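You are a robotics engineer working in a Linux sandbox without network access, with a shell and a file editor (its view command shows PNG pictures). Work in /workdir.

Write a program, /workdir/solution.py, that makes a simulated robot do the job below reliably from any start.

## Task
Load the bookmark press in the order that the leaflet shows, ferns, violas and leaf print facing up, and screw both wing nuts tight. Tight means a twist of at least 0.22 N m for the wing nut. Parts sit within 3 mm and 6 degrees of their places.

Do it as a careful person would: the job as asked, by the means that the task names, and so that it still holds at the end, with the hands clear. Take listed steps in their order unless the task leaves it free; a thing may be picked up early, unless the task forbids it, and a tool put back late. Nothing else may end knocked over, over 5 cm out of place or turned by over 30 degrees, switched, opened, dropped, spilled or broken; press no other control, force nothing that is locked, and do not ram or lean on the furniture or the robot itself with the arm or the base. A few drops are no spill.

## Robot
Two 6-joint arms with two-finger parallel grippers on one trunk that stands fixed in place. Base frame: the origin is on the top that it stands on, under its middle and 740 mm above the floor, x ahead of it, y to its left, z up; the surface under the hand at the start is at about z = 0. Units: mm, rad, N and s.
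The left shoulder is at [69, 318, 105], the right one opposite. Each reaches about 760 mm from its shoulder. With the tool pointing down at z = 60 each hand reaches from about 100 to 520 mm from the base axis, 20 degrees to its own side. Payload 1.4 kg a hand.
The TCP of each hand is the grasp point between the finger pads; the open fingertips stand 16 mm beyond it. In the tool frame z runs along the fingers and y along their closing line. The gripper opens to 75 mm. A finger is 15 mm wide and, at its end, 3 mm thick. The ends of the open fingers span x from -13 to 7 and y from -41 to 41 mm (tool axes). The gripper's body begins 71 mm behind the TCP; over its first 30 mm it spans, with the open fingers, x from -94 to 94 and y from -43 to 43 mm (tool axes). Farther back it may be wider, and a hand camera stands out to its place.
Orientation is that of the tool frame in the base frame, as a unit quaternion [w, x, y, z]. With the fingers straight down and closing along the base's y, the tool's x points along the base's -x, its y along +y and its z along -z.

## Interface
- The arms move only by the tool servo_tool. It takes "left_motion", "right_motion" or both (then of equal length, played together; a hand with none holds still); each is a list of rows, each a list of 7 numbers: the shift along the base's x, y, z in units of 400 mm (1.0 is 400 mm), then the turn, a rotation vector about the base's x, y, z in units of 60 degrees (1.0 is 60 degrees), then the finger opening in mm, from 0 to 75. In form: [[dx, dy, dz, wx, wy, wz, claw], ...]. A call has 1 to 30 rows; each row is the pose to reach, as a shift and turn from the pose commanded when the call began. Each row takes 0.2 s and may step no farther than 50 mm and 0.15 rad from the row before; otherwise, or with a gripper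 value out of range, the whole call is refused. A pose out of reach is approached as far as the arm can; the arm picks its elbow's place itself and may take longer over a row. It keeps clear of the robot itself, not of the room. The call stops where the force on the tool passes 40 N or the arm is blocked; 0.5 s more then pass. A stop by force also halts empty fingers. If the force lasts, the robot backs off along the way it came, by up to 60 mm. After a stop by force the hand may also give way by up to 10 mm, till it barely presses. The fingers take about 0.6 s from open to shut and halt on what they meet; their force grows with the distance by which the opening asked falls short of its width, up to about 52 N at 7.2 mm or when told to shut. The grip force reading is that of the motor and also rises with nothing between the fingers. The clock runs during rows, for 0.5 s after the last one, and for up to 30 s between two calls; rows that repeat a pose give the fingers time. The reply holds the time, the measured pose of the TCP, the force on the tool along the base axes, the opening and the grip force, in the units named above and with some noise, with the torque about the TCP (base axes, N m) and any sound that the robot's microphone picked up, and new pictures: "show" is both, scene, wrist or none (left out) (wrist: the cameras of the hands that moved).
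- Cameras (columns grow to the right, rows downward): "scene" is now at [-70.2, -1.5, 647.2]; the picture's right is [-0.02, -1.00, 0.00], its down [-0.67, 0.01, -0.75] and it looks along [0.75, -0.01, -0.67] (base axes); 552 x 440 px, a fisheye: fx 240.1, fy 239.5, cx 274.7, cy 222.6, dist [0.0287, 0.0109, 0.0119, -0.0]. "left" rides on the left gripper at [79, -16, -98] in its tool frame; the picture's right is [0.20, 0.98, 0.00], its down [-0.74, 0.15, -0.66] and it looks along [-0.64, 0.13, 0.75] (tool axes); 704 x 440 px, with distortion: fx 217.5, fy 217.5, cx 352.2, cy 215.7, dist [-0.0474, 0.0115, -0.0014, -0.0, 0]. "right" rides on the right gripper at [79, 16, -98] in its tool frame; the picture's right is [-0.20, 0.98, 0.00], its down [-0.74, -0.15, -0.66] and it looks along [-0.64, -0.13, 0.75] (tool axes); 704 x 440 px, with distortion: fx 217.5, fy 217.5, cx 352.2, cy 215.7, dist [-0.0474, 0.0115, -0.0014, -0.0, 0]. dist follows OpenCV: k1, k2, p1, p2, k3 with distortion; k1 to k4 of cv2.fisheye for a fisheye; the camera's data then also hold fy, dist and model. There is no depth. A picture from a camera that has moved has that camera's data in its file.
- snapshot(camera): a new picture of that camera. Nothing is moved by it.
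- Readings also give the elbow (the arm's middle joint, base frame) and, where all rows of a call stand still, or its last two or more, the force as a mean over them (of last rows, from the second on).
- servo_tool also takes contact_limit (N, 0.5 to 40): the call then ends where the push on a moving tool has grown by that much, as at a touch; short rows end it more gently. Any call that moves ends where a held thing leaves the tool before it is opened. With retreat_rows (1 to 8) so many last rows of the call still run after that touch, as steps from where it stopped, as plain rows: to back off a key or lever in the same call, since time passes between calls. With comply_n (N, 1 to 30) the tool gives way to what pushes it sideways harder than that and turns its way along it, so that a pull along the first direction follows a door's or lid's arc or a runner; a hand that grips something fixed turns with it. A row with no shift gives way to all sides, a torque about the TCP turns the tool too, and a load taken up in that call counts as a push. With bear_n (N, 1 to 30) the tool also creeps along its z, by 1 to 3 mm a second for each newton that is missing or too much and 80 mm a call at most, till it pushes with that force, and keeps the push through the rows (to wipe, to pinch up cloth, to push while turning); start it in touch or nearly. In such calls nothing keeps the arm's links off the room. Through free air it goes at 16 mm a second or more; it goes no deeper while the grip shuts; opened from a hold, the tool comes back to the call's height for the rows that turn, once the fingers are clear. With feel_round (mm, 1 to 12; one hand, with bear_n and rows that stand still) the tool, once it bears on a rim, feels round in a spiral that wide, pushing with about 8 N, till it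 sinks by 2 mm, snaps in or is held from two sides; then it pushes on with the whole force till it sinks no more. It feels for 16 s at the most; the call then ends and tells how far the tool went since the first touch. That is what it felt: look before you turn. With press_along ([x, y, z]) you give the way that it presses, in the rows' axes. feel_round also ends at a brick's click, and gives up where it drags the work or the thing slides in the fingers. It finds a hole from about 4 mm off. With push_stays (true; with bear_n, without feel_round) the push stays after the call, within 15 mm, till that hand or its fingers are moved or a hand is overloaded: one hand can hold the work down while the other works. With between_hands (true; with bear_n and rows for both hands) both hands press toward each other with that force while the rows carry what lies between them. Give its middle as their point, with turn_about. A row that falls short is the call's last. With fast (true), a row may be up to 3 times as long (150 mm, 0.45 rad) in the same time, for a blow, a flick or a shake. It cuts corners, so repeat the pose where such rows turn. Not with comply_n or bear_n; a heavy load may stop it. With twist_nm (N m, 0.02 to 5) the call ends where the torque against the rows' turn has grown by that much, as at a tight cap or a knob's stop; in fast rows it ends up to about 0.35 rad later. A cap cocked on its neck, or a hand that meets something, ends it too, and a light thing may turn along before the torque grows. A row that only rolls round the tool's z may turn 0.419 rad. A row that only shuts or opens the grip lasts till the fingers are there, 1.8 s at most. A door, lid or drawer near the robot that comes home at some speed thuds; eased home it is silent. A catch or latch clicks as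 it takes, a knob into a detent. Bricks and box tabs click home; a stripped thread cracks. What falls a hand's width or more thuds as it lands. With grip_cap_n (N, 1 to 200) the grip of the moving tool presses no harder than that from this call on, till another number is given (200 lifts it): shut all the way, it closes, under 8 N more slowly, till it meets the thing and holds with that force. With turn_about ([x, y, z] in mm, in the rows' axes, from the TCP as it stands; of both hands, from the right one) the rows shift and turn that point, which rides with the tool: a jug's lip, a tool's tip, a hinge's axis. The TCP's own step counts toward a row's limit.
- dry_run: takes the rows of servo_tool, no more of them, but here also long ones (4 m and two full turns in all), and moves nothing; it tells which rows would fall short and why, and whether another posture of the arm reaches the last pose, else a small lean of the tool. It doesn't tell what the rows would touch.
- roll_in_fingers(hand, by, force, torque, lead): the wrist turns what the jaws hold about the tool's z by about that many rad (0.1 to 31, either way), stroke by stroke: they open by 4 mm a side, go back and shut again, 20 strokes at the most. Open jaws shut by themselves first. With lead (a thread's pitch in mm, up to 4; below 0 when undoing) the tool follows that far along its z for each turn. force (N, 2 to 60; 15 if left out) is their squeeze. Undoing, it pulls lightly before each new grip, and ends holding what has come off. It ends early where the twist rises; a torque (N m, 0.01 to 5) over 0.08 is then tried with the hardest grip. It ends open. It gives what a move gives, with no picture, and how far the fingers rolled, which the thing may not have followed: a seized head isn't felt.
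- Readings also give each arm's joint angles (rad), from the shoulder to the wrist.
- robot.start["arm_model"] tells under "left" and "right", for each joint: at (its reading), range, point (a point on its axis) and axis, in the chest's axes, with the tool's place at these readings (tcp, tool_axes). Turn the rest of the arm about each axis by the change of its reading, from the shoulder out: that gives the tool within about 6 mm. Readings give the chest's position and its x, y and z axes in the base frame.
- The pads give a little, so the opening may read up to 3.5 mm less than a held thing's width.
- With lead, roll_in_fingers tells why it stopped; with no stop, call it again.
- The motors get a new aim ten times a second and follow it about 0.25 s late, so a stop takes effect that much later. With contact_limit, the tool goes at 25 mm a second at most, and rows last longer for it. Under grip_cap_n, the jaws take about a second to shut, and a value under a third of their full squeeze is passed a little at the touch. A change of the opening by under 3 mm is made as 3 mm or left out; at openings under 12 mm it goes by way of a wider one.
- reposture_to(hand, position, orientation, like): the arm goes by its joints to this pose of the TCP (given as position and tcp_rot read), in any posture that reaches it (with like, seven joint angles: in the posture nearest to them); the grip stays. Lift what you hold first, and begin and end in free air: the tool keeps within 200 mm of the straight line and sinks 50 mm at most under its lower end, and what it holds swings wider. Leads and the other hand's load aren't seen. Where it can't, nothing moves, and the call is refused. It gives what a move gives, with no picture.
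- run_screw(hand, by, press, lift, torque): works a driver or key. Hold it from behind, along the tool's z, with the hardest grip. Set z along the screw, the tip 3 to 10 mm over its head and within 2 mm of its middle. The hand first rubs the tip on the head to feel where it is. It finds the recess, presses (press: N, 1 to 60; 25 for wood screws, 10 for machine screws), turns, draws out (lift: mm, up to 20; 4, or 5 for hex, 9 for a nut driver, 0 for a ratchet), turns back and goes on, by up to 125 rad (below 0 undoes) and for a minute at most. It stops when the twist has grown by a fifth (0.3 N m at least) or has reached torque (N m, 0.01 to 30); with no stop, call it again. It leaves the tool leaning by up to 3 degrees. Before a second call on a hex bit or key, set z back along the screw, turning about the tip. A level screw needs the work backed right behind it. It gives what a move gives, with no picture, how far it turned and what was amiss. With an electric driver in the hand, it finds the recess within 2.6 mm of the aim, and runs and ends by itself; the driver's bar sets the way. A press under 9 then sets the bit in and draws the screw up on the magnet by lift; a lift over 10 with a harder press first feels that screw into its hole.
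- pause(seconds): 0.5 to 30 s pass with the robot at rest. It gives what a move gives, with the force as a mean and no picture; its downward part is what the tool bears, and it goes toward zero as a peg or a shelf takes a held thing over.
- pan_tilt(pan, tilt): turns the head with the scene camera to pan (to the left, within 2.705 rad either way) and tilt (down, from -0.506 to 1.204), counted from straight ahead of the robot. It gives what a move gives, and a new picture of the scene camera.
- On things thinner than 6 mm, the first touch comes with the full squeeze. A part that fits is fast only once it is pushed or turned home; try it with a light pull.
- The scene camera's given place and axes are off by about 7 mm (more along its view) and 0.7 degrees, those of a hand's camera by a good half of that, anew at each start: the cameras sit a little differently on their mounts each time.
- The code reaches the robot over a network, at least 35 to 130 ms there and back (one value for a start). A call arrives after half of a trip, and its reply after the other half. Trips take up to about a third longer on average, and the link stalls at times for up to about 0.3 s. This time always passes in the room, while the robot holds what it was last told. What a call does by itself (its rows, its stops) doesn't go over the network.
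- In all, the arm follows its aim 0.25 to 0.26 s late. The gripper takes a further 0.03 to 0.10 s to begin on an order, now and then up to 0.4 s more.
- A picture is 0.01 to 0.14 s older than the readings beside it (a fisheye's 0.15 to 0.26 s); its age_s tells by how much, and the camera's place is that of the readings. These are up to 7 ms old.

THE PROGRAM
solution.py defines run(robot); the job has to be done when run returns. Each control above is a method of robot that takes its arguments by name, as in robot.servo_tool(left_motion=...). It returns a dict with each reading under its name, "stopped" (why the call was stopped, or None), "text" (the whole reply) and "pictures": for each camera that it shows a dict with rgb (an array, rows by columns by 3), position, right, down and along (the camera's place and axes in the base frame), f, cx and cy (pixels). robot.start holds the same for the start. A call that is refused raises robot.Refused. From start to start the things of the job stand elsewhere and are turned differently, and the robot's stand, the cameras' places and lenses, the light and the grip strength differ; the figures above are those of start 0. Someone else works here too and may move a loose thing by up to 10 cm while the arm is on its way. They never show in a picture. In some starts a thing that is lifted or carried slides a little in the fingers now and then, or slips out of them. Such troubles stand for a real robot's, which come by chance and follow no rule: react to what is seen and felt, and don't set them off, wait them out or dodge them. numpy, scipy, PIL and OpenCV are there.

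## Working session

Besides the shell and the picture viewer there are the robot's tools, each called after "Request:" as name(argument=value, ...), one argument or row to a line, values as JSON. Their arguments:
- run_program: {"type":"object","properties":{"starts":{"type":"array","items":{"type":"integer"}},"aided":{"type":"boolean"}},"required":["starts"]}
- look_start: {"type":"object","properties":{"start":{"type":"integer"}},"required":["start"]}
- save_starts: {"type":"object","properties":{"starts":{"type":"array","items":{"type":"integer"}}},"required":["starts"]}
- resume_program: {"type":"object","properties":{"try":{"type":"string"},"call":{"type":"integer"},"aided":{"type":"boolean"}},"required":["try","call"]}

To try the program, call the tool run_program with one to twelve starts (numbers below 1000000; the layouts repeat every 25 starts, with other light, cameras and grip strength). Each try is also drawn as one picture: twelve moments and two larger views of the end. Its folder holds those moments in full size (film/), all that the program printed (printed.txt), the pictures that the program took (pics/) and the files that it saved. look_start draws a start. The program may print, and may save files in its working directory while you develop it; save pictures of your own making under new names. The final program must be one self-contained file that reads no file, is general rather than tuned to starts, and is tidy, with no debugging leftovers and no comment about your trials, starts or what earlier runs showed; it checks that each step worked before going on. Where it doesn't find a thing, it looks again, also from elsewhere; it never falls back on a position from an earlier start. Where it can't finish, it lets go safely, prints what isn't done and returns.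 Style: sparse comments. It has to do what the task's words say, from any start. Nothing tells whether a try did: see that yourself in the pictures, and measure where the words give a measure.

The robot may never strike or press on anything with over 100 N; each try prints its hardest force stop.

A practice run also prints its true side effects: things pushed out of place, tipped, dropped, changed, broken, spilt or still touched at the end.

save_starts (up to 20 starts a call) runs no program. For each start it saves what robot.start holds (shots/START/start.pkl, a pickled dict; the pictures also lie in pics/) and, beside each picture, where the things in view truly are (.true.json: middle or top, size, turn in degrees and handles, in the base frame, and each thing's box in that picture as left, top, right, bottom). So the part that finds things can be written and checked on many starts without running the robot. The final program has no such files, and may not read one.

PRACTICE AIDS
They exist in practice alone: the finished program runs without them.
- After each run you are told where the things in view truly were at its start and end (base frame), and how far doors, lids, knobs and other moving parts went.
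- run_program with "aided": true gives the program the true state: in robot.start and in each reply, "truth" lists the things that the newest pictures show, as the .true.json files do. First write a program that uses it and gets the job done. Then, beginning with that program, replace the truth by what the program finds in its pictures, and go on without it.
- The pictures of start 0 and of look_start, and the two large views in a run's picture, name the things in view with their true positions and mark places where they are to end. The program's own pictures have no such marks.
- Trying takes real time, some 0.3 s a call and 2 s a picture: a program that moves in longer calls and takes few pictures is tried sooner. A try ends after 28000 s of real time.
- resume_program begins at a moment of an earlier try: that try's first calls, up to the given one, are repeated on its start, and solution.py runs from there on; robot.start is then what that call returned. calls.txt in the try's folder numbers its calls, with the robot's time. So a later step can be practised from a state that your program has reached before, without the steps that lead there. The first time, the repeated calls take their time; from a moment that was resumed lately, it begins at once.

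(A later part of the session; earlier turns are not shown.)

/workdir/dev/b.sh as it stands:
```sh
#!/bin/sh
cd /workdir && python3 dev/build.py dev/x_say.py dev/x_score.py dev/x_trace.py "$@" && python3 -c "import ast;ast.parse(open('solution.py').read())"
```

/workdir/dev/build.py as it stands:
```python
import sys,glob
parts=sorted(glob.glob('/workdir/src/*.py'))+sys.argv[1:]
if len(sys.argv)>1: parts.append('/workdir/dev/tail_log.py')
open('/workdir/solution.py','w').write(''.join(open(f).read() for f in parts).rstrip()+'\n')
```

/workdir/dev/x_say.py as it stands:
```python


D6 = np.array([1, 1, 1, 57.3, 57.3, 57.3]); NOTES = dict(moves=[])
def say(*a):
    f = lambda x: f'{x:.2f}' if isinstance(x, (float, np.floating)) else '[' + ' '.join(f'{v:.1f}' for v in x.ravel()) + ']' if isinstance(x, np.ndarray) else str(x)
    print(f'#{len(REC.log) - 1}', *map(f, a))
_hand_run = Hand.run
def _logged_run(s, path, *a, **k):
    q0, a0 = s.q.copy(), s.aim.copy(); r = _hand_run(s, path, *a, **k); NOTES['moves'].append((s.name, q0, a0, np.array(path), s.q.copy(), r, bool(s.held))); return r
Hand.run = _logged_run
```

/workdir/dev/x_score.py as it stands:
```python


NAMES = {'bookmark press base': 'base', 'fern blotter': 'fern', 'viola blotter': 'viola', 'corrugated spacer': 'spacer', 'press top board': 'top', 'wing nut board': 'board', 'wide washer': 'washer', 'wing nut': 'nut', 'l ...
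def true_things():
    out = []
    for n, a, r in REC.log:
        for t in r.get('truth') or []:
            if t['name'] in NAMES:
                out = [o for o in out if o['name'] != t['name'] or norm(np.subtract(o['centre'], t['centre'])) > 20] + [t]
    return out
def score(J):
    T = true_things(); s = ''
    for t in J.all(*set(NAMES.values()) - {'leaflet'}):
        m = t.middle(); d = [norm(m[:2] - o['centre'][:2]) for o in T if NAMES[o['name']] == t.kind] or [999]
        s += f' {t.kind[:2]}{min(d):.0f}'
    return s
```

Request:
run_program(
  starts=[10,14,15],
  aided=true,
)

```text
start 10: the program ran to its end; ended at 96 s after 25 calls; force stops 0; side effects: none; picture: runs/037_start10/film.png
truly, at the start (base frame, mm): bookmark press base middle [295.0, -263.0, 29.0], turned -90.0 degrees; fern blotter middle [352.0, -21.0, 18.0], turned -3.0 degrees; corrugated spacer middle [194.0, -470.0, 18.0], turned 23.0 degrees; viola blotter middle [348.0, -101.0, 18.0], turned -3.0 degrees; corrugated spacer middle [356.0, 59.0, 18.0], turned -3.0 degrees; press top board middle [318.0, -542.0, 16.0], turned 38.0 degrees; wide washer middle [397.0, -321.0, 19.0], turned -91.0 degrees; wide washer middle [397.0, -365.0, 19.0], turned -91.0 degrees; wing nut middle [414.0, -245.0, 15.0], turned -114.0 degrees; wing nut board middle [397.0, -343.0, 10.0], turned -91.0 degrees; leaflet middle [635.0, -288.0, 133.0], turned -88.0 degrees; yard pothos middle [687.0, 305.0, 87.0], turned -95.0 degrees; blotter rest middle [352.0, -21.0, 8.0], turned -93.0 degrees; press board rest middle [210.0, -507.0, 8.0], turned -67.0 degrees
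truly, at the end (base frame, mm): bookmark press base middle [295.0, -263.0, 29.0], turned -90.0 degrees; fern blotter middle [352.0, -21.0, 18.0], turned -3.0 degrees; corrugated spacer middle [194.0, -470.0, 18.0], turned 23.0 degrees; viola blotter middle [348.0, -101.0, 18.0], turned -3.0 degrees; corrugated spacer middle [356.0, 59.0, 18.0], turned -3.0 degrees; press top board middle [318.0, -542.0, 16.0], turned 38.0 degrees; wide washer middle [397.0, -321.0, 19.0], turned -91.0 degrees; wide washer middle [397.0, -365.0, 19.0], turned -91.0 degrees; wing nut middle [197.0, -369.0, 9.0], turned -95.0 degrees; wing nut middle [414.0, -245.0, 15.0], turned -114.0 degrees; wing nut board middle [397.0, -343.0, 10.0], turned -91.0 degrees; leaflet middle [635.0, -288.0, 133.0], turned -88.0 degrees; blotter rest middle [352.0, -21.0, 8.0], turned -93.0 degrees; press board rest middle [210.0, -507.0, 8.0], turned -67.0 degrees; yard pothos middle [687.0, 305.0, 87.0], turned -95.0 degrees
#25 6  fe13 vi11 sp12 sp5 bo13 ba10
cpu 52 MB 258

start 14: the program ran to its end; ended at 75 s after 21 calls; force stops 0; side effects: none; picture: runs/037_start14/film.png
truly, at the start (base frame, mm): bookmark press base middle [247.0, -283.0, 29.0], turned -60.0 degrees; fern blotter middle [241.0, -18.0, 18.0], turned 40.0 degrees; corrugated spacer middle [251.0, -550.0, 18.0], turned 23.0 degrees; viola blotter middle [292.0, -79.0, 18.0], turned 40.0 degrees; corrugated spacer middle [190.0, 44.0, 18.0], turned 40.0 degrees; press top board middle [366.0, -618.0, 19.0], turned 40.0 degrees; wide washer middle [365.0, -278.0, 19.0], turned -90.0 degrees; wide washer middle [365.0, -322.0, 19.0], turned -90.0 degrees; wing nut middle [423.0, -322.0, 9.0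], turned 130.0 degrees; wing nut middle [438.0, -244.0, 9.0], turned 59.0 degrees; wing nut board middle [365.0, -300.0, 10.0], turned -90.0 degrees; leaflet middle [614.0, -175.0, 133.0], turned -77.0 degrees; yard pothos middle [687.0, 305.0, 87.0], turned -95.0 degrees; press board rest middle [267.0, -587.0, 8.0], turned -67.0 degrees; blotter rest middle [241.0, -18.0, 8.0], turned -50.0 degrees
truly, at the end (base frame, mm): bookmark press base middle [247.0, -283.0, 29.0], turned -60.0 degrees; fern blotter middle [241.0, -18.0, 18.0], turned 40.0 degrees; corrugated spacer middle [251.0, -550.0, 18.0], turned 23.0 degrees; viola blotter middle [292.0, -79.0, 18.0], turned 40.0 degrees; corrugated spacer middle [190.0, 44.0, 18.0], turned 40.0 degrees; press top board middle [366.0, -618.0, 19.0], turned 40.0 degrees; wing nut middle [423.0, -322.0, 9.0], turned 130.0 degrees; wing nut middle [438.0, -244.0, 9.0], turned 59.0 degrees; press board rest middle [267.0, -587.0, 8.0], turned -67.0 degrees; wing nut board middle [365.0, -300.0, 10.0], turned -90.0 degrees; blotter rest middle [241.0, -18.0, 8.0], turned -50.0 degrees; yard pothos middle [687.0, 305.0, 87.0], turned -95.0 degrees
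#21 5  fe11 vi11 bo16 sp10 sp12 ba9 to15
cpu 54 MB 300

start 15: the program ran to its end; ended at 18 s after 7 calls; force stops 0; side effects: none; picture: runs/037_start15/film.png
truly, at the start (base frame, mm): bookmark press base middle [279.0, 300.0, 29.0], turned -90.0 degrees; fern blotter middle [248.0, 595.0, 18.0], turned -29.0 degrees; corrugated spacer middle [342.0, 87.0, 18.0], turned -22.0 degrees; viola blotter middle [208.0, 526.0, 18.0], turned -29.0 degrees; corrugated spacer middle [287.0, 665.0, 18.0], turned -29.0 degrees; press top board middle [292.0, 10.0, 22.0], turned 149.0 degrees; wide washer middle [406.0, 331.0, 19.0], turned -105.0 degrees; wide washer middle [394.0, 289.0, 19.0], turned -105.0 degrees; wing nut middle [410.0, 202.0, 8.0], turned 110.0 degrees; wing nut middle [223.0, 336.0, 9.0], turned 93.0 degrees; wing nut board middle [400.0, 310.0, 10.0], turned -105.0 degrees; leaflet middle [587.0, 369.0, 133.0], turned -84.0 degrees; press board rest middle [327.0, 50.0, 8.0], turned -112.0 degrees; yard pilea middle [677.0, -295.0, 98.0], turned -162.0 degrees; blotter rest middle [248.0, 595.0, 8.0], turned -119.0 degrees
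truly, at the end (base frame, mm): bookmark press base middle [279.0, 300.0, 29.0], turned -90.0 degrees; fern blotter middle [248.0, 595.0, 18.0], turned -29.0 degrees; corrugated spacer middle [342.0, 87.0, 18.0], turned -22.0 degrees; viola blotter middle [208.0, 526.0, 18.0], turned -29.0 degrees; corrugated spacer middle [287.0, 665.0, 18.0], turned -29.0 degrees; press top board middle [292.0, 10.0, 22.0], turned 149.0 degrees; wide washer middle [406.0, 331.0, 19.0], turned -105.0 degrees; wide washer middle [394.0, 289.0, 19.0], turned -105.0 degrees; wing nut middle [410.0, 202.0, 8.0], turned 110.0 degrees; press board rest middle [327.0, 50.0, 8.0], turned -112.0 degrees; wing nut board middle [400.0, 310.0, 10.0], turned -105.0 degrees; yard pilea middle [677.0, -295.0, 98.0], turned -162.0 degrees
#7 2  vi9 fe10 to4 bo12 sp11 ba9 sp11
cpu 20 MB 223
```

```bash
cd /workdir && cat dev/o1.py dev/o2.py; cat src/d_search.py | sed -n 1,110p
```

```text
from lib import *
log,notes=load(sys.argv[1]);ims=[]
r=Fake(log);r.start=dict(r.start,pictures={c:picture(log,0,c) for c in r.start['pictures']});J=Press(r)
for i,(n,a,rep) in enumerate(log):
    if n=='pan_tilt':
        for h in J.hands: h.read(rep)
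        v=View(picture(log,i+1))
        for h in J.hands: v.hide_balls(*J.shade(h,h.q))
        im=v.lens['rgb'][...,::-1].copy();im[cv2.morphologyEx(v.open,cv2.MORPH_GRADIENT,np.ones((2,2)))>0]=(0,0,255);ims.append(im)
sheet(ims[:6],3)
from lib import *
ims=[]
for run,pl in (('036_start10',(250,-500,15)),('036_start14',(300,-580,15)),('036_start15',(260,620,15))):
    log,notes=load(run);row=[]
    r=Fake(log);r.start=dict(r.start,pictures={c:picture(log,0,c) for c in r.start['pictures']});J=Press(r)
    for i,(n,a,rep) in enumerate(log):
        if n=='pan_tilt':
            for h in J.hands: h.read(rep)
            v=View(picture(log,i+1))
            for h in J.hands: v.hide_balls(*J.shade(h,h.q))
            v.lens['rgb'][v.open==0]//=2
            print(run,[(h.q[:2]/DEG).round().tolist() for h in J.hands]);row.append(zoom(v,pose(pl),480,270))
    ims+=row+[row[0]*0]*(6-len(row))
sheet(ims,6)
# ---------------------------------------------------------------- finding things anywhere in a picture

CELL = 3.
TABLE = np.stack(np.meshgrid(np.arange(-60, 790, CELL), np.arange(-840, 840, CELL), indexing='ij'), -1)

# Mean and spread of what looks() measures on each kind of face.
LOOKS = {
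    'fern': ((.4, -.22, .05, -.5, -.2, -.33, -1.7, -.8), (.35, .05, .1, .13, .05, .09, .5, .6)),
    'viola': ((.5, -.08, .36, -.28, .13, .2, -1., -.8), (.35, .06, .09, .1, .04, .06, .55, .6)),
    'spacer': ((0, .1, -.1, 0, 0, -.01, -2.9, -.8), (.35, .05, .06, .08, .02, .03, .5, .5)),
    'top': ((.17, .04, -.08, -.3, .05, -.05, -.3, -.9), (.35, .05, .06, .09, .03, .03, .35, .55)),
    'base': ((-.5, .16, -.03, .13, .02, -.03, -2.7, .4), (.35, .05, .07, .1, .03, .03, .45, .35)),
    'board': ((-.4, .03, -.01, -.03, -.01, .02, -1.1, 0), (.35, .04, .06, .12, .03, .04, .6, .12))}


def on_plane(places, z):
    return np.concatenate([places, np.full(places.shape[:-1] + (1,), z)], -1)


def tones(rgb):
    """Brightness, redness and blueness on a log scale."""
    red, green, blue = np.moveaxis(np.log(rgb + 4), -1, 0)
    return np.stack([(red + green + blue) / 3, red - green, blue - green], -1)


def patch(view, T, points):
    """The tones at these points of the frame T, NaN where they are hidden."""
    where = view.project(T, points)
    return np.where(view.shows(where)[..., None], tones(sample(view.rgb(), where)), np.nan)


def shown_mean(values):
    values = values.reshape(-1, 3)
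    shown = values[np.isfinite(values[:, 0])]
    return shown.mean(0) if len(shown) > .3 * len(values) else np.full(3, np.nan)


@lru_cache(None)
def table_tone(view):
    places = on_plane(TABLE[25:220:4, ::4].reshape(-1, 2), 0)
    values = patch(view, np.eye(4), places[view.covers(places, .8)])
    return np.median(values, 0) if len(values) else np.zeros(3)


def looks(view, face):
    """Colour of a long face, and how its print, its spots and its holes stand out."""
    def tone(xs, ys):
        return patch(view, face, on_plane(grid(xs, ys).T, 0)).reshape(len(xs), len(ys), 3)

    along = np.arange(-56, 57, 4)
    margin, middle = shown_mean(tone(along, (-20, -18.5, 18.5, 20))), tone(along, (-8, -4, 0, 4, 8))
    holes = shown_mean(tone((-83.5, -80.5, 80.5, 83.5), (-1.5, 1.5))) - shown_mean(tone((-82, 82), (-14, -11, 11, 14)))
    spots = shown_mean(abs(middle[4:] - 2 * middle[2:-2] + middle[:-4]))
    return np.r_[margin - table_tone(view), shown_mean(middle) - margin, np.log(spots[0] + .03), holes[0]]


def oddness(view, face):
    """For each kind, how unlike it the face looks; None where too little of it shows."""
    values = looks(view, face)
    if np.isfinite(values[:6]).all():
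        return {kind: np.nanmean(np.log1p(((values - mean) / spread) ** 2)) for kind, (mean, spread) in LOOKS.items()}


def resembles(view, face, kind):
    odd = oddness(view, face)
    return odd is None or odd[kind] < min(odd.values()) + .3


def moved(image, offset):
    return np.roll(image, tuple(-np.round(offset / CELL).astype(int)), (0, 1))


def smear(image, way, reach):
    steps = np.linspace(-reach, reach, int(reach / 4) + 1)
    return sum(moved(image, way * step) for step in steps) / len(steps)


def rectangles(view, z, count=30):
    """Level frames at this height where edges form a plate's outline, the clearest first."""
    where = view.project(np.eye(4), on_plane(TABLE, z))
    fine = norm(np.gradient(where, axis=0))[..., None] > 2.2
    field = edge_field(np.where(fine, sample(view.rgb(1.3), where), sample(view.rgb(0), where)), .8, .02)
    shown = cv2.erode(view.covers(on_plane(TABLE, z)).astype(np.float32), np.ones((5, 5)))
    best, yaws = np.zeros(shown.shape), np.zeros(shown.shape)
    for yaw in np.arange(0, 180, 3.6) * DEG:
        along, across = rot(yaw * Z)[:2, :2].T
        edge = blur(field[..., :2] @ np.float32([np.cos(2 * yaw), -np.sin(2 * yaw)]), .7)
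        long = smear(.15 * (1 - shown) + edge * shown, along, 93).clip(0) ** .5
        short = smear(.15 * (1 - shown) - edge * shown, across, 18).clip(0) ** .5
        ends = sum(np.maximum(moved(short, along * side * 95), moved(short, along * side * 101)) for side in (1, -1))
        for half, weight in ((19, .85), (25, 1), (30, .85)):
            merit = moved(long, across * half) * moved(long, -across * half) * ends * weight
            yaws[merit > best], best = yaw, np.maximum(best, merit)
    best *= shown
    peaks = np.argwhere((best >= cv2.dilate(best, np.ones((7, 7)))) & (best > .1))
    return [level(*TABLE[i, j], z, yaws[i, j]) for i, j in peaks[np.argsort(-best[tuple(peaks.T)])[:count]]]


def long_things(view, sought):
    """Merit, sought thing and pose for everything in the view that looks like one of these long things."""
    found, eye = [], view.camera[:3, 3]
    for frame in rectangles(view, np.mean([thing.face()[2, 3] for thing in sought])):
        rough = oddness(view, frame)
        for thing in sought:
            if rough is None or rough[thing.print] > min(rough.values()) + .6:
                continue
            place = eye + (frame[:3, 3] - eye) * (thing.face()[2, 3] - eye[2]) / (frame[2, 3] - eye[2])
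            fit = locate(view, thing.model, level(*place[:2], thing.pose[2, 3], yaw_of(frame)), thing.spread)
            odd = oddness(view, fit.pose @ shift(z=thing.top))
            if odd and odd[thing.print] < min(odd.values()) + .05:
```

```bash
cd /workdir/dev && sed -i "s/036_/037_/g" o2.py && python3 o2.py; sed -n 110,125p ../src/d_search.py
```

```text
037_start10 [[-0.0, 26.0], [0.0, 27.0]]
037_start10 [[-45.0, 45.0], [-30.0, -8.0]]
037_start10 [[-15.0, -13.0], [45.0, 44.0]]
037_start10 [[-30.0, -8.0], [31.0, -13.0]]
037_start10 [[-15.0, 11.0], [-45.0, 10.0]]
037_start10 [[-30.0, 36.0], [15.0, 35.0]]
037_start14 [[-0.0, 26.0], [0.0, 27.0]]
037_start14 [[-45.0, 44.0], [-30.0, -13.0]]
037_start14 [[-15.0, -13.0], [45.0, 44.0]]
037_start14 [[-30.0, -8.0], [30.0, -13.0]]
037_start14 [[-15.0, 10.0], [-45.0, 10.0]]
037_start15 [[-0.0, 26.0], [0.0, 27.0]]
037_start15 [[-45.0, 44.0], [15.0, -13.0]]
            if odd and odd[thing.print] < min(odd.values()) + .05:
                merit = fit.score * min(1, fit.share + .15) - .25 * odd[thing.print]
                if thing.kind == 'board':
                    merit += np.clip(washer_merit([view], fit.pose @ WASHER_SEATS).mean() - .08, -.15, .15)
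                found.append((merit, thing, fit.pose))
    return found


def find_leaflet(view):
    """The fit of the bright leaning sheet, which faces the robot's side of the table."""
    rows = leaflet_edges(0 * Z)[1::3]
    places = on_plane(grid(np.arange(300, 720, 10.), np.arange(-560, 561, 10.)).T, 0)
    light, found = tones(view.rgb()) @ np.float32([1, 0, 1]), []
    for yaw in np.arange(-165, -14, 3.) * DEG:
        poses = pose(places) @ turn(Z, yaw) @ LEAFLET_LEAN
        inner, outer = (view.project(poses, rows[:, :3] + side * 9 * rows[:, 6:9]) for side in (-1, 1))
```

View /workdir/a.png

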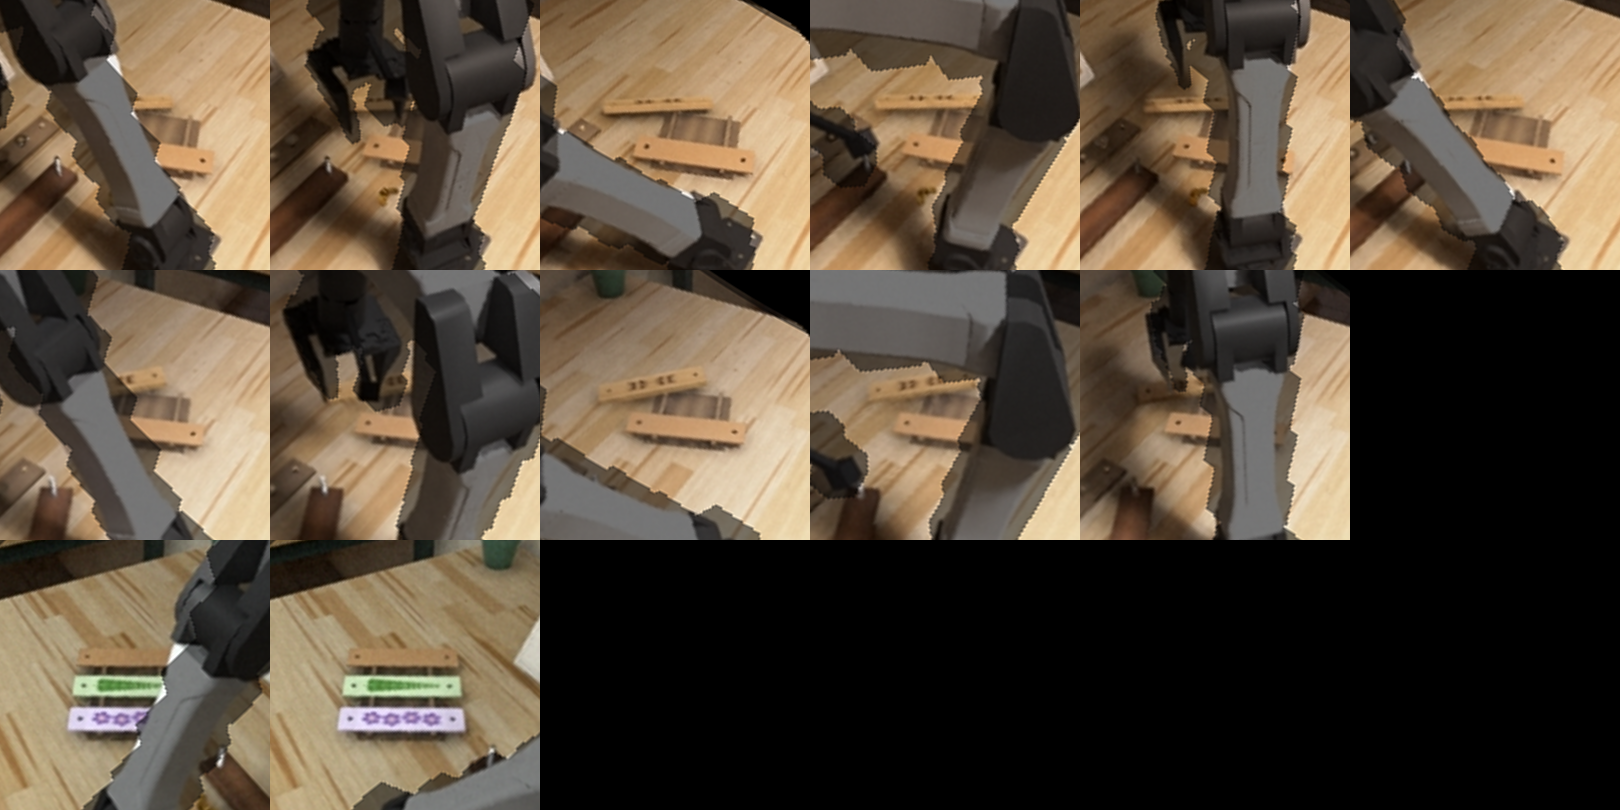

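```bash
cd /workdir && dev/b.sh
```

```text
(no output)
```

Request:
run_program(
  starts=[3,4,7,10],
  aided=true,
)

```text
start 3: the program ran to its end; ended at 1296 s after 883 calls; force stops 0; side effects: none; picture: runs/038_start3/film.png
truly, at the start (base frame, mm): bookmark press base middle [253.0, 282.0, 29.0], turned 176.0 degrees; fern blotter middle [435.0, 434.0, 18.0], turned -38.0 degrees; corrugated spacer middle [248.0, 83.0, 18.0], turned -56.0 degrees; viola blotter middle [386.0, 371.0, 18.0], turned -38.0 degrees; corrugated spacer middle [484.0, 497.0, 18.0], turned -38.0 degrees; press top board middle [209.0, 32.0, 22.0], turned -51.0 degrees; wide washer middle [450.0, 159.0, 19.0], turned -113.0 degrees; wide washer middle [433.0, 119.0, 19.0], turned -113.0 degrees; wing nut middle [514.0, 201.0, 9.0], turned 50.0 degrees; wing nut middle [123.0, -17.0, 9.0], turned 31.0 degrees; blotter rest middle [435.0, 434.0, 8.0], turned -128.0 degrees; wing nut board middle [442.0, 139.0, 10.0], turned -113.0 degrees; press board rest middle [215.0, 60.0, 8.0], turned -146.0 degrees; leaflet middle [616.0, 7.0, 133.0], turned -137.0 degrees; yard pilea middle [199.0, -475.0, 98.0], turned 153.0 degrees
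truly, at the end (base frame, mm): bookmark press base middle [293.0, 285.0, 29.0], turned 167.0 degrees; fern blotter middle [293.0, 285.0, 20.0], turned -13.0 degrees; corrugated spacer middle [292.0, 285.0, 24.0], turned -13.0 degrees; viola blotter middle [293.0, 284.0, 28.0], turned -13.0 degrees; corrugated spacer middle [293.0, 285.0, 32.0], turned -13.0 degrees; press top board middle [293.0, 285.0, 40.0], turned -13.0 degrees; wide washer middle [373.0, 266.0, 47.0], turned -91.0 degrees; wide washer middle [213.0, 303.0, 47.0], turned -27.0 degrees; wing nut middle [373.0, 266.0, 58.0], turned 152.0 degrees; wing nut middle [214.0, 303.0, 58.0], turned 159.0 degrees; wing nut board middle [442.0, 139.0, 10.0], turned -113.0 degrees; press board rest middle [215.0, 60.0, 8.0], turned -146.0 degrees; blotter rest middle [435.0, 434.0, 8.0], turned -128.0 degrees; yard pilea middle [199.0, -475.0, 98.0], turned 153.0 degrees; leaflet middle [616.0, 7.0, 133.0], turned -137.0 degrees
#68 moved press [-51.8 0.9 0.4 -0.1 0.1 -9.5]
#250 search nut
#555 stroke True 18 gap 2.70 F 30.80 19 22 23 25 27 28 28 32 38 37
#581 search nut
#880 stroke True 18 gap 2.30 F 31.00 21 25 24 25 31 39 35
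The press is loaded and both wing nuts are tight.
cpu 147 MB 586

start 4: the program ran to its end; ended at 1197 s after 721 calls; force stops 0; side effects: none; picture: runs/038_start4/film.png
truly, at the start (base frame, mm): bookmark press base middle [285.0, -94.0, 29.0], turned -93.0 degrees; fern blotter middle [232.0, 179.0, 18.0], turned -14.0 degrees; corrugated spacer middle [298.0, -289.0, 18.0], turned 9.0 degrees; viola blotter middle [212.0, 102.0, 18.0], turned -14.0 degrees; corrugated spacer middle [251.0, 257.0, 18.0], turned -14.0 degrees; press top board middle [238.0, -367.0, 20.0], turned -12.0 degrees; wide washer middle [388.0, -35.0, 19.0], turned -86.0 degrees; wide washer middle [391.0, -79.0, 19.0], turned -86.0 degrees; wing nut middle [190.0, -140.0, 9.0], turned 164.0 degrees; wing nut middle [433.0, -44.0, 9.0], turned 36.0 degrees; press board rest middle [304.0, -329.0, 8.0], turned -81.0 degrees; blotter rest middle [232.0, 179.0, 8.0], turned -104.0 degrees; wing nut board middle [389.0, -57.0, 10.0], turned -86.0 degrees; leaflet middle [615.0, -107.0, 133.0], turned -81.0 degrees; yard pothos middle [687.0, 505.0, 87.0], turned -95.0 degrees
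truly, at the end (base frame, mm): bookmark press base middle [280.0, -84.0, 29.0], turned -94.0 degrees; fern blotter middle [281.0, -84.0, 20.0], turned -94.0 degrees; corrugated spacer middle [280.0, -84.0, 24.0], turned 86.0 degrees; viola blotter middle [281.0, -85.0, 28.0], turned 86.0 degrees; corrugated spacer middle [280.0, -85.0, 32.0], turned -94.0 degrees; press top board middle [281.0, -85.0, 40.0], turned 86.0 degrees; wide washer middle [275.0, -166.0, 47.0], turned -36.0 degrees; wide washer middle [285.0, -2.0, 47.0], turned 42.0 degrees; wing nut middle [436.0, -121.0, 8.0], turned -136.0 degrees; wing nut middle [286.0, -2.0, 58.0], turned 101.0 degrees; leaflet middle [615.0, -107.0, 133.0], turned -81.0 degrees; blotter rest middle [232.0, 179.0, 8.0], turned -104.0 degrees; wing nut board middle [389.0, -57.0, 10.0], turned -86.0 degrees; press board rest middle [304.0, -329.0, 8.0], turned -81.0 degrees
solution.py:1433: RuntimeWarning: invalid value encountered in arccos
  way = np.argmin(abs(NUT_TILTS - np.arccos(axis[2])))
solution.py:1434: RuntimeWarning: invalid value encountered in arccos
  across, astray = unit(np.cross(Z, axis)), NUT_TILTS[way] - np.arccos(axis[2])
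#299 TROUBLE the fingers missed the nut pick_up/fetch/thread_on/start_nut/screw
#301 search nut
#335 search nut
#641 stroke True 18 gap 2.20 F 31.50 17 18 25 28 23 29 32 32 33 35 38
#654 drag nut True
#654 search nut
#688 search nut
#719 drag nut False
#719 TROUBLE the nut cannot be taken fetch/thread_on/start_nut/screw/attempt
#719 drag nut False
#719 TROUBLE the nut cannot be taken fetch/thread_on/start_nut/screw/attempt
#719 drag nut False
#719 TROUBLE the nut cannot be taken fetch/thread_on/start_nut/screw/attempt
#719 drag nut False
#719 TROUBLE the nut cannot be taken fetch/thread_on/start_nut/screw/attempt
#719 drag nut False
#719 TROUBLE the nut cannot be taken fetch/thread_on/start_nut/screw/attempt
Stopped because the nut cannot be taken. Not done: screw a wing nut tight, put the press back.
cpu 197 MB 647

start 7: the program ran to its end; ended at 953 s after 644 calls; force stops 0; side effects: none; picture: runs/038_start7/film.png
truly, at the start (base frame, mm): bookmark press base middle [281.0, 272.0, 29.0], turned -44.0 degrees; fern blotter middle [530.0, 446.0, 18.0], turned -25.0 degrees; corrugated spacer middle [255.0, 103.0, 18.0], turned -46.0 degrees; viola blotter middle [496.0, 374.0, 18.0], turned -25.0 degrees; corrugated spacer middle [564.0, 519.0, 18.0], turned -25.0 degrees; press top board middle [178.0, -59.0, 6.0], turned 139.0 degrees; wide washer middle [415.0, 182.0, 19.0], turned -143.0 degrees; wide washer middle [380.0, 155.0, 19.0], turned -143.0 degrees; wing nut middle [478.0, 168.0, 9.0], turned -85.0 degrees; wing nut middle [231.0, 228.0, 9.0], turned 85.0 degrees; wing nut board middle [398.0, 168.0, 10.0], turned -143.0 degrees; blotter rest middle [530.0, 446.0, 8.0], turned -115.0 degrees; press board rest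 middle [226.0, 75.0, 8.0], turned -136.0 degrees; leaflet middle [587.0, 45.0, 133.0], turned -131.0 degrees; yard pilea middle [199.0, -475.0, 98.0], turned 153.0 degrees
truly, at the end (base frame, mm): bookmark press base middle [284.0, 272.0, 29.0], turned -48.0 degrees; fern blotter middle [284.0, 271.0, 20.0], turned -47.0 degrees; corrugated spacer middle [284.0, 271.0, 24.0], turned -48.0 degrees; viola blotter middle [284.0, 271.0, 28.0], turned -48.0 degrees; corrugated spacer middle [284.0, 272.0, 32.0], turned -47.0 degrees; press top board middle [283.0, 271.0, 40.0], turned 133.0 degrees; wide washer middle [339.0, 211.0, 47.0], turned -40.0 degrees; wing nut middle [229.0, 332.0, 58.0], turned 170.0 degrees; wing nut middle [255.0, -118.0, 10.0], turned 81.0 degrees; press board rest middle [226.0, 75.0, 8.0], turned -136.0 degrees; wing nut board middle [397.0, 168.0, 10.0], turned -143.0 degrees; yard pilea middle [199.0, -475.0, 98.0], turned 153.0 degrees; leaflet middle [587.0, 45.0, 133.0], turned -131.0 degrees
#65 moved press [-3.3 -10.8 0.3 -0.0 0.0 -3.8]
#197 search washer
#228 search washer
#286 search nut
#597 stroke True 18 gap 2.20 F 30.00 12 19 20 20 21 28 23 27 29 34 40 35
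#623 search nut
#638 TROUBLE the arms are in each other's way travel/pick_up/fetch/thread_on/start_nut
#639 TROUBLE the arms are in each other's way travel/pick_up/fetch/thread_on/start_nut
#640 TROUBLE the arms are in each other's way travel/pick_up/fetch/thread_on/start_nut
#641 TROUBLE the arms are in each other's way travel/pick_up/fetch/thread_on/start_nut
#642 TROUBLE the arms are in each other's way travel/pick_up/fetch/thread_on/start_nut
Stopped because the arms are in each other's way. Not done: screw a wing nut tight, put the press back.
cpu 145 MB 575

start 10: the program ran to its end; ended at 1257 s after 701 calls; force stops 0; side effects: none; picture: runs/038_start10/film.png
truly, at the start (base frame, mm): bookmark press base middle [295.0, -263.0, 29.0], turned -90.0 degrees; fern blotter middle [352.0, -21.0, 18.0], turned -3.0 degrees; corrugated spacer middle [194.0, -470.0, 18.0], turned 23.0 degrees; viola blotter middle [348.0, -101.0, 18.0], turned -3.0 degrees; corrugated spacer middle [356.0, 59.0, 18.0], turned -3.0 degrees; press top board middle [318.0, -542.0, 16.0], turned 38.0 degrees; wide washer middle [397.0, -321.0, 19.0], turned -91.0 degrees; wide washer middle [397.0, -365.0, 19.0], turned -91.0 degrees; wing nut middle [414.0, -245.0, 15.0], turned -114.0 degrees; wing nut board middle [397.0, -343.0, 10.0], turned -91.0 degrees; leaflet middle [635.0, -288.0, 133.0], turned -88.0 degrees; yard pothos middle [687.0, 305.0, 87.0], turned -95.0 degrees; blotter rest middle [352.0, -21.0, 8.0], turned -93.0 degrees; press board rest middle [210.0, -507.0, 8.0], turned -67.0 degrees
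truly, at the end (base frame, mm): bookmark press base middle [303.0, -269.0, 29.0], turned -89.0 degrees; fern blotter middle [303.0, -270.0, 20.0], turned 91.0 degrees; corrugated spacer middle [303.0, -269.0, 24.0], turned 90.0 degrees; viola blotter middle [303.0, -270.0, 28.0], turned 90.0 degrees; corrugated spacer middle [303.0, -269.0, 32.0], turned 90.0 degrees; press top board middle [303.0, -270.0, 40.0], turned -89.0 degrees; wide washer middle [301.0, -188.0, 47.0], turned -98.0 degrees; wide washer middle [304.0, -351.0, 47.0], turned -20.0 degrees; wing nut middle [302.0, -187.0, 58.0], turned -170.0 degrees; wing nut middle [304.0, -351.0, 58.0], turned 146.0 degrees; wing nut board middle [397.0, -343.0, 10.0], turned -91.0 degrees; press board rest middle [210.0, -507.0, 8.0], turned -67.0 degrees; blotter rest middle [352.0, -21.0, 8.0], turned -93.0 degrees; leaflet middle [635.0, -288.0, 133.0], turned -88.0 degrees; yard pothos middle [687.0, 305.0, 87.0], turned -95.0 degrees
#44 search top
#172 TROUBLE the right arm was stopped: stopped in row 6 (right hand): the held thing left the tool; the commanded pose is now the measured one run/_logged_run/glide/pick_up/fetch
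#173 search top
#272 search nut
#507 stroke True 18 gap 2.30 F 30.10 8 28 20 24 22 30 42
#535 search nut
#698 stroke True 18 gap 2.70 F 29.70 11 19 28 30 30 35 33 43
The press is loaded and both wing nuts are tight.
cpu 186 MB 618
```

```bash
cd /workdir; grep -v "stroke\|  nut " runs/038_start4/trace.txt | awk -F'[# ]' '$2>270 || /nut/' | cut -c1-200; echo; grep -v "stroke\|  nut " runs/038_start7/trace.txt | awk -F'[# ]' '$2>185 || /nut/' | cut -c1-200
```

```text
#41 search nut
#47 found nut [451.2 -38.0 7.3]
#47 search nut
#53 found nut [210.8 -135.4 7.8]
#53 nut [-2.4 57.2 2.5] [450.3 -35.3 8.0] 4
#53 nut [-7.1 48.3 -30.0] [210.2 -138.2 9.8] 1
#272   held 0.77 [-0.5 0.3 0.3 0.7 1.4 0.0] 22.50 [0.3 -0.2 -1.0]
#272 picked True 22.50
#274   held 0.74 [-0.3 -0.3 0.2 0.9 -2.4 0.0] 22.50 [0.6 0.8 0.2]
#274   see base True 0.67/1.00/1.8  
#283   creep 0.54 1.36
#285   held 0.64 [-0.1 0.2 0.0 0.4 -0.8 0.0] 22.50 [-0.6 -0.3 4.5]
#285 threaded [-82.2 -0.2 55.0 0.6 -0.5 59.9]
#289   see washer True 0.78/1.00/0.6  0.88
#289 dropped [-82.1 1.2 47.1 -0.3 -0.0 59.9]
#289 pick nut 9.50 left 10.38 [211.6 -137.0 8.2] 33.87 -> [404.8 196.1 4.1] 62.51
#293   see nut True 0.27/1.00/-1.0  0.49
#298   creep 0.45 -0.41
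#299 TROUBLE the fingers missed the nut pick_up/fetch/thread_on/start_nut/screw
#301 search nut
#310 found nut [209.0 -146.5 7.2]
#310 pick nut 9.50 left 10.02 [452.9 -37.9 9.1] 8.27 -> [361.3 146.8 4.3] 61.79
#313   see nut True 0.58/1.00/1.5  0.57
#318   creep 1.09 -3.39
#321   held 0.49 [0.0 0.0 0.0 0.0 0.0 0.0] 9.50 [-3.3 2.5 -1.4]
#321 picked True 9.50
#324   held 0.60 [0.0 0.0 0.0 0.0 0.0 0.0] 9.50 [0.6 -0.4 0.4]
#328   creep 1.02 0.21
#335 search nut
#342 found nut [358.5 149.5 9.3]
#342 set down nut [0.8 -0.2 57.3] [-2.9 2.7 -3.7]
#342 pick nut 38.60 left 3.67 [358.5 149.5 9.3] 0.85 -> [310.0 -8.5 58.0] 0.17
#344   see nut True 0.61/1.00/1.3  0.70
#349   creep 0.41 0.03
#352   held 0.72 [-0.3 1.4 -1.1 0.8 0.7 -0.2] 39.00 [-0.2 0.8 -0.7]
#352 picked True 39.00
#354   held 0.58 [0.2 0.3 -0.7 -0.8 -0.8 -0.5] 39.00 [-1.3 1.5 -0.3]
#354   see base True 0.54/0.90/1.4  
#359   creep 0.52 2.46
#361   held 0.64 [-0.1 0.1 -0.2 -0.1 -0.1 -0.1] 39.00 [1.0 -1.6 3.6]
#361 threaded [82.2 -0.7 53.6 -0.7 0.0 -152.8]
#367   see base True 0.63/0.57/0.9  
#377   see base True 0.64/0.56/0.7  
#387   see base True 0.64/0.57/0.9  
#397   see base True 0.65/0.56/0.8  
#407   see base True 0.65/0.56/0.8  
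#417   see base True 0.65/0.56/0.6  
#452   see base True 0.67/0.56/0.7  
#487   see base True 0.63/0.56/0.2  
#522   see base True 0.65/0.56/0.4  
#557   see base True 0.64/0.56/0.5  
#592   see base True 0.64/0.56/0.4  
#625   see base True 0.72/0.60/7.3  
#645   see nut True 0.37/1.00/1.9  0.56
#651   creep 0.13 0.17
#654 drag nut True
#654 search nut
#663 found nut [180.9 -200.3 7.8]
#663 pick nut 9.50 right 9.86 [180.9 -200.3 7.8] 33.05 -> [422.9 -252.6 4.8] 57.28
#666   see nut True 0.70/0.97/1.0  0.67
#671   creep 0.78 0.09
#674   held 0.73 [0.0 0.0 0.0 0.0 0.0 0.0] 9.80 [-0.5 1.6 -0.9]
#674 picked True 9.80
#677   held 0.72 [0.0 0.0 0.0 0.0 0.0 0.0] 9.80 [0.8 0.8 0.2]
#681   creep 1.26 0.14
#688 search nut
#719 found nut [456.5 -114.2 6.2]
#719 set down nut [9.2 56.6 -0.9] [27.3 144.6 1.6]
#719 drag nut False
#719 TROUBLE the nut cannot be taken fetch/thread_on/start_nut/screw/attempt
#719 drag nut False
#719 TROUBLE the nut cannot be taken fetch/thread_on/start_nut/screw/attempt
#719 drag nut False
#719 TROUBLE the nut cannot be taken fetch/thread_on/start_nut/screw/attempt
#719 drag nut False
#719 TROUBLE the nut cannot be taken fetch/thread_on/start_nut/screw/attempt
#719 drag nut False
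#719 TROUBLE the nut cannot be taken fetch/thread_on/start_nut/screw/attempt

#33 search nut
#39 found nut [471.3 168.8 8.5]
#39 search nut
#45 found nut [221.6 228.2 8.7]
#45 nut [0.1 57.3 -0.0] [475.3 168.5 8.8] 6
#45 nut [0.2 57.3 -0.6] [217.8 228.6 8.7] 3
#186   creep 0.50 0.88
#188   held 0.71 [-0.0 0.2 -0.3 -2.2 0.2 -0.1] 49.60 [-0.2 0.1 0.5]
#188 threaded [-0.3 0.3 64.0 -1.7 0.7 -0.2]
#193   see top True 0.63/1.00/0.9  
#193 dropped [0.6 1.3 44.3 -0.6 -0.2 0.1]
#193 pick washer 22.80 left 7.83 [453.5 84.8 19.0] 23.95 -> [229.7 340.2 60.4] 23.57
#195   see washer False 0.15/1.00/-1.0  -0.23
#197   see washer False 0.16/1.00/-1.0  -0.29
#197 search washer
#201 found washer [406.5 184.9 19.8]
#202 picked False 41.90
#202 pick washer 22.80 left 2.86 [406.5 184.9 19.8] 0.58 -> [228.4 339.0 60.3] 0.50
#204   see washer True 0.47/1.00/1.1  0.66
#209   creep 0.23 -0.30
#212   held 0.60 [-0.7 0.5 -0.4 -1.1 0.6 0.0] 21.90 [0.5 -0.1 -0.2]
#212 picked True 21.90
#214   held 0.89 [-0.0 -0.3 -0.1 1.2 0.4 0.0] 21.90 [0.6 -0.3 -0.5]
#214   see base True 0.57/1.00/1.9  
#218   creep 0.47 2.69
#220   held 0.61 [-0.3 -0.1 -0.1 -0.7 -0.3 -0.0] 21.90 [-0.1 0.4 3.5]
#220 threaded [81.7 0.9 54.3 -0.8 0.1 -45.1]
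#224   see washer True 0.65/1.00/0.8  0.95
#224 dropped [81.6 0.8 48.1 -0.4 0.1 -45.0]
#224 pick washer 22.80 left 7.53 [483.0 117.7 19.1] 23.94 -> [337.6 218.1 61.0] 24.35
#226   see washer False 0.15/1.00/-1.0  -0.19
#228   see washer False 0.06/1.00/-1.0  -0.03
#228 search washer
#232 found washer [371.3 158.2 19.2]
#233 picked False 41.90
#233 pick washer 22.80 left 3.18 [371.3 158.2 19.2] 1.16 -> [337.9 218.0 60.6] 0.29
#235   see washer True 0.44/1.00/0.6  0.69
#240   creep 0.64 -0.11
#243   held 0.63 [-0.6 0.1 -0.1 -1.5 0.1 -0.0] 21.80 [0.6 0.6 -0.4]
#243 picked True 21.80
#246   held 0.71 [0.2 -0.2 0.0 2.2 0.0 0.0] 21.80 [0.2 0.3 -0.4]
#246   see base True 0.58/1.00/1.3  
#256   creep 0.45 0.42
#258   held 0.56 [-0.2 0.2 -0.1 -1.8 -0.5 -0.0] 21.80 [-0.8 -0.4 1.6]
#258 threaded [-83.0 -0.1 54.9 -1.8 0.4 -30.2]
#262   see washer True 0.61/1.00/0.5  0.98
#262 dropped [-82.1 0.4 47.9 -0.3 0.1 -30.3]
#262 pick nut 9.50 left 6.86 [470.7 171.4 9.1] 0.67 -> [347.1 440.8 4.6] 58.90
#264   see nut True 0.47/1.00/0.9  0.63
#269   creep 0.44 0.00
#272   held 0.57 [0.0 0.0 0.0 0.0 0.0 0.0] 9.90 [-1.1 0.9 -1.1]
#272 picked True 9.90
#275   held 0.59 [0.0 0.0 0.0 0.0 0.0 0.0] 9.90 [1.3 0.2 -0.1]
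#279   creep 0.80 0.80
#286 search nut
#293 found nut [349.0 444.0 8.7]
#293 set down nut [0.2 0.3 57.3] [1.9 3.2 -4.7]
#293 pick nut 38.60 left 3.15 [349.0 444.0 8.7] 0.31 -> [227.9 339.0 57.8] 0.10
#295   see nut True 0.62/1.00/0.9  0.66
#300   creep 0.48 -0.16
#303   held 0.58 [-0.3 0.7 -1.2 -0.3 0.7 0.2] 38.90 [0.3 0.1 -1.1]
#303 picked True 38.90
#305   held 0.65 [-0.0 0.7 -1.0 0.5 0.0 0.1] 38.90 [1.9 -0.6 0.8]
#305   see base True 0.43/0.70/2.3  
#314   creep 0.58 0.17
#316   held 0.55 [-0.5 0.3 -0.8 -2.4 -0.4 -0.9] 38.90 [-0.4 0.1 2.1]
#316 threaded [82.4 -0.7 53.6 -1.3 1.8 -130.8]
#322   see base True 0.62/0.48/0.4  
#332   see base True 0.57/0.48/1.6  
#342   see base True 0.61/0.48/0.3  
#352   see base True 0.62/0.48/0.5  
#362   see base True 0.61/0.47/0.8  
#372   see base True 0.62/0.46/1.0  
#407   see base True 0.64/0.47/0.9  
#442   see base True 0.66/0.46/1.0  
#477   see base True 0.68/0.46/0.8  
#512   see base True 0.66/0.45/0.9  
#547   see base True 0.66/0.45/0.8  
#580   see base True 0.58/0.38/1.4  
#598 pick nut 9.50 left 9.24 [220.8 230.1 9.0] 1.46 -> [251.3 -114.9 4.3] 60.96
#601   see nut True 0.49/1.00/1.0  0.60
#606   creep 0.53 0.16
#609   held 0.55 [0.0 0.0 0.0 0.0 0.0 0.0] 9.80 [0.0 0.8 -0.6]
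#609 picked True 9.80
#612   held 0.54 [0.0 0.0 0.0 0.0 0.0 0.0] 9.80 [-0.6 1.7 -0.3]
#616   creep 0.54 1.41
#623 search nut
#624 TROUBLE the arms are in each other's way travel/view_of/views_of/spot_nut/spot
#628 TROUBLE the arms are in each other's way travel/view_of/views_of/spot_nut/spot
#633 TROUBLE the arms are in each other's way travel/view_of/views_of/spot_nut/spot
#635 TROUBLE the left arm was stopped: out of reach run/_logged_run/drive/travel/view_of
#635 TROUBLE the arms are in each other's way travel/view_of/views_of/spot_nut/spot
#637 found nut [248.3 -116.9 9.1]
#637 set down nut [0.1 0.5 57.3] [-3.0 -2.0 -4.0]
#637 pick nut 38.60 left 4.34 [248.3 -116.9 9.1] 0.52 -> [331.9 213.5 58.2] 0.68
#638 TROUBLE the arms are in each other's way travel/pick_up/fetch/thread_on/start_nut
#638 pick nut 38.60 left 4.34 [248.3 -116.9 9.1] 0.52 -> [331.9 213.5 58.2] 0.68
#639 TROUBLE the arms are in each other's way travel/pick_up/fetch/thread_on/start_nut
#639 pick nut 38.60 left 4.34 [248.3 -116.9 9.1] 0.52 -> [331.9 213.5 58.2] 0.68
#640 TROUBLE the arms are in each other's way travel/pick_up/fetch/thread_on/start_nut
#640 pick nut 38.60 left 4.34 [248.3 -116.9 9.1] 0.52 -> [331.9 213.5 58.2] 0.68
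#641 TROUBLE the arms are in each other's way travel/pick_up/fetch/thread_on/start_nut
#641 pick nut 38.60 left 4.34 [248.3 -116.9 9.1] 0.52 -> [331.9 213.5 58.2] 0.68
#642 TROUBLE the arms are in each other's way travel/pick_up/fetch/thread_on/start_nut
```

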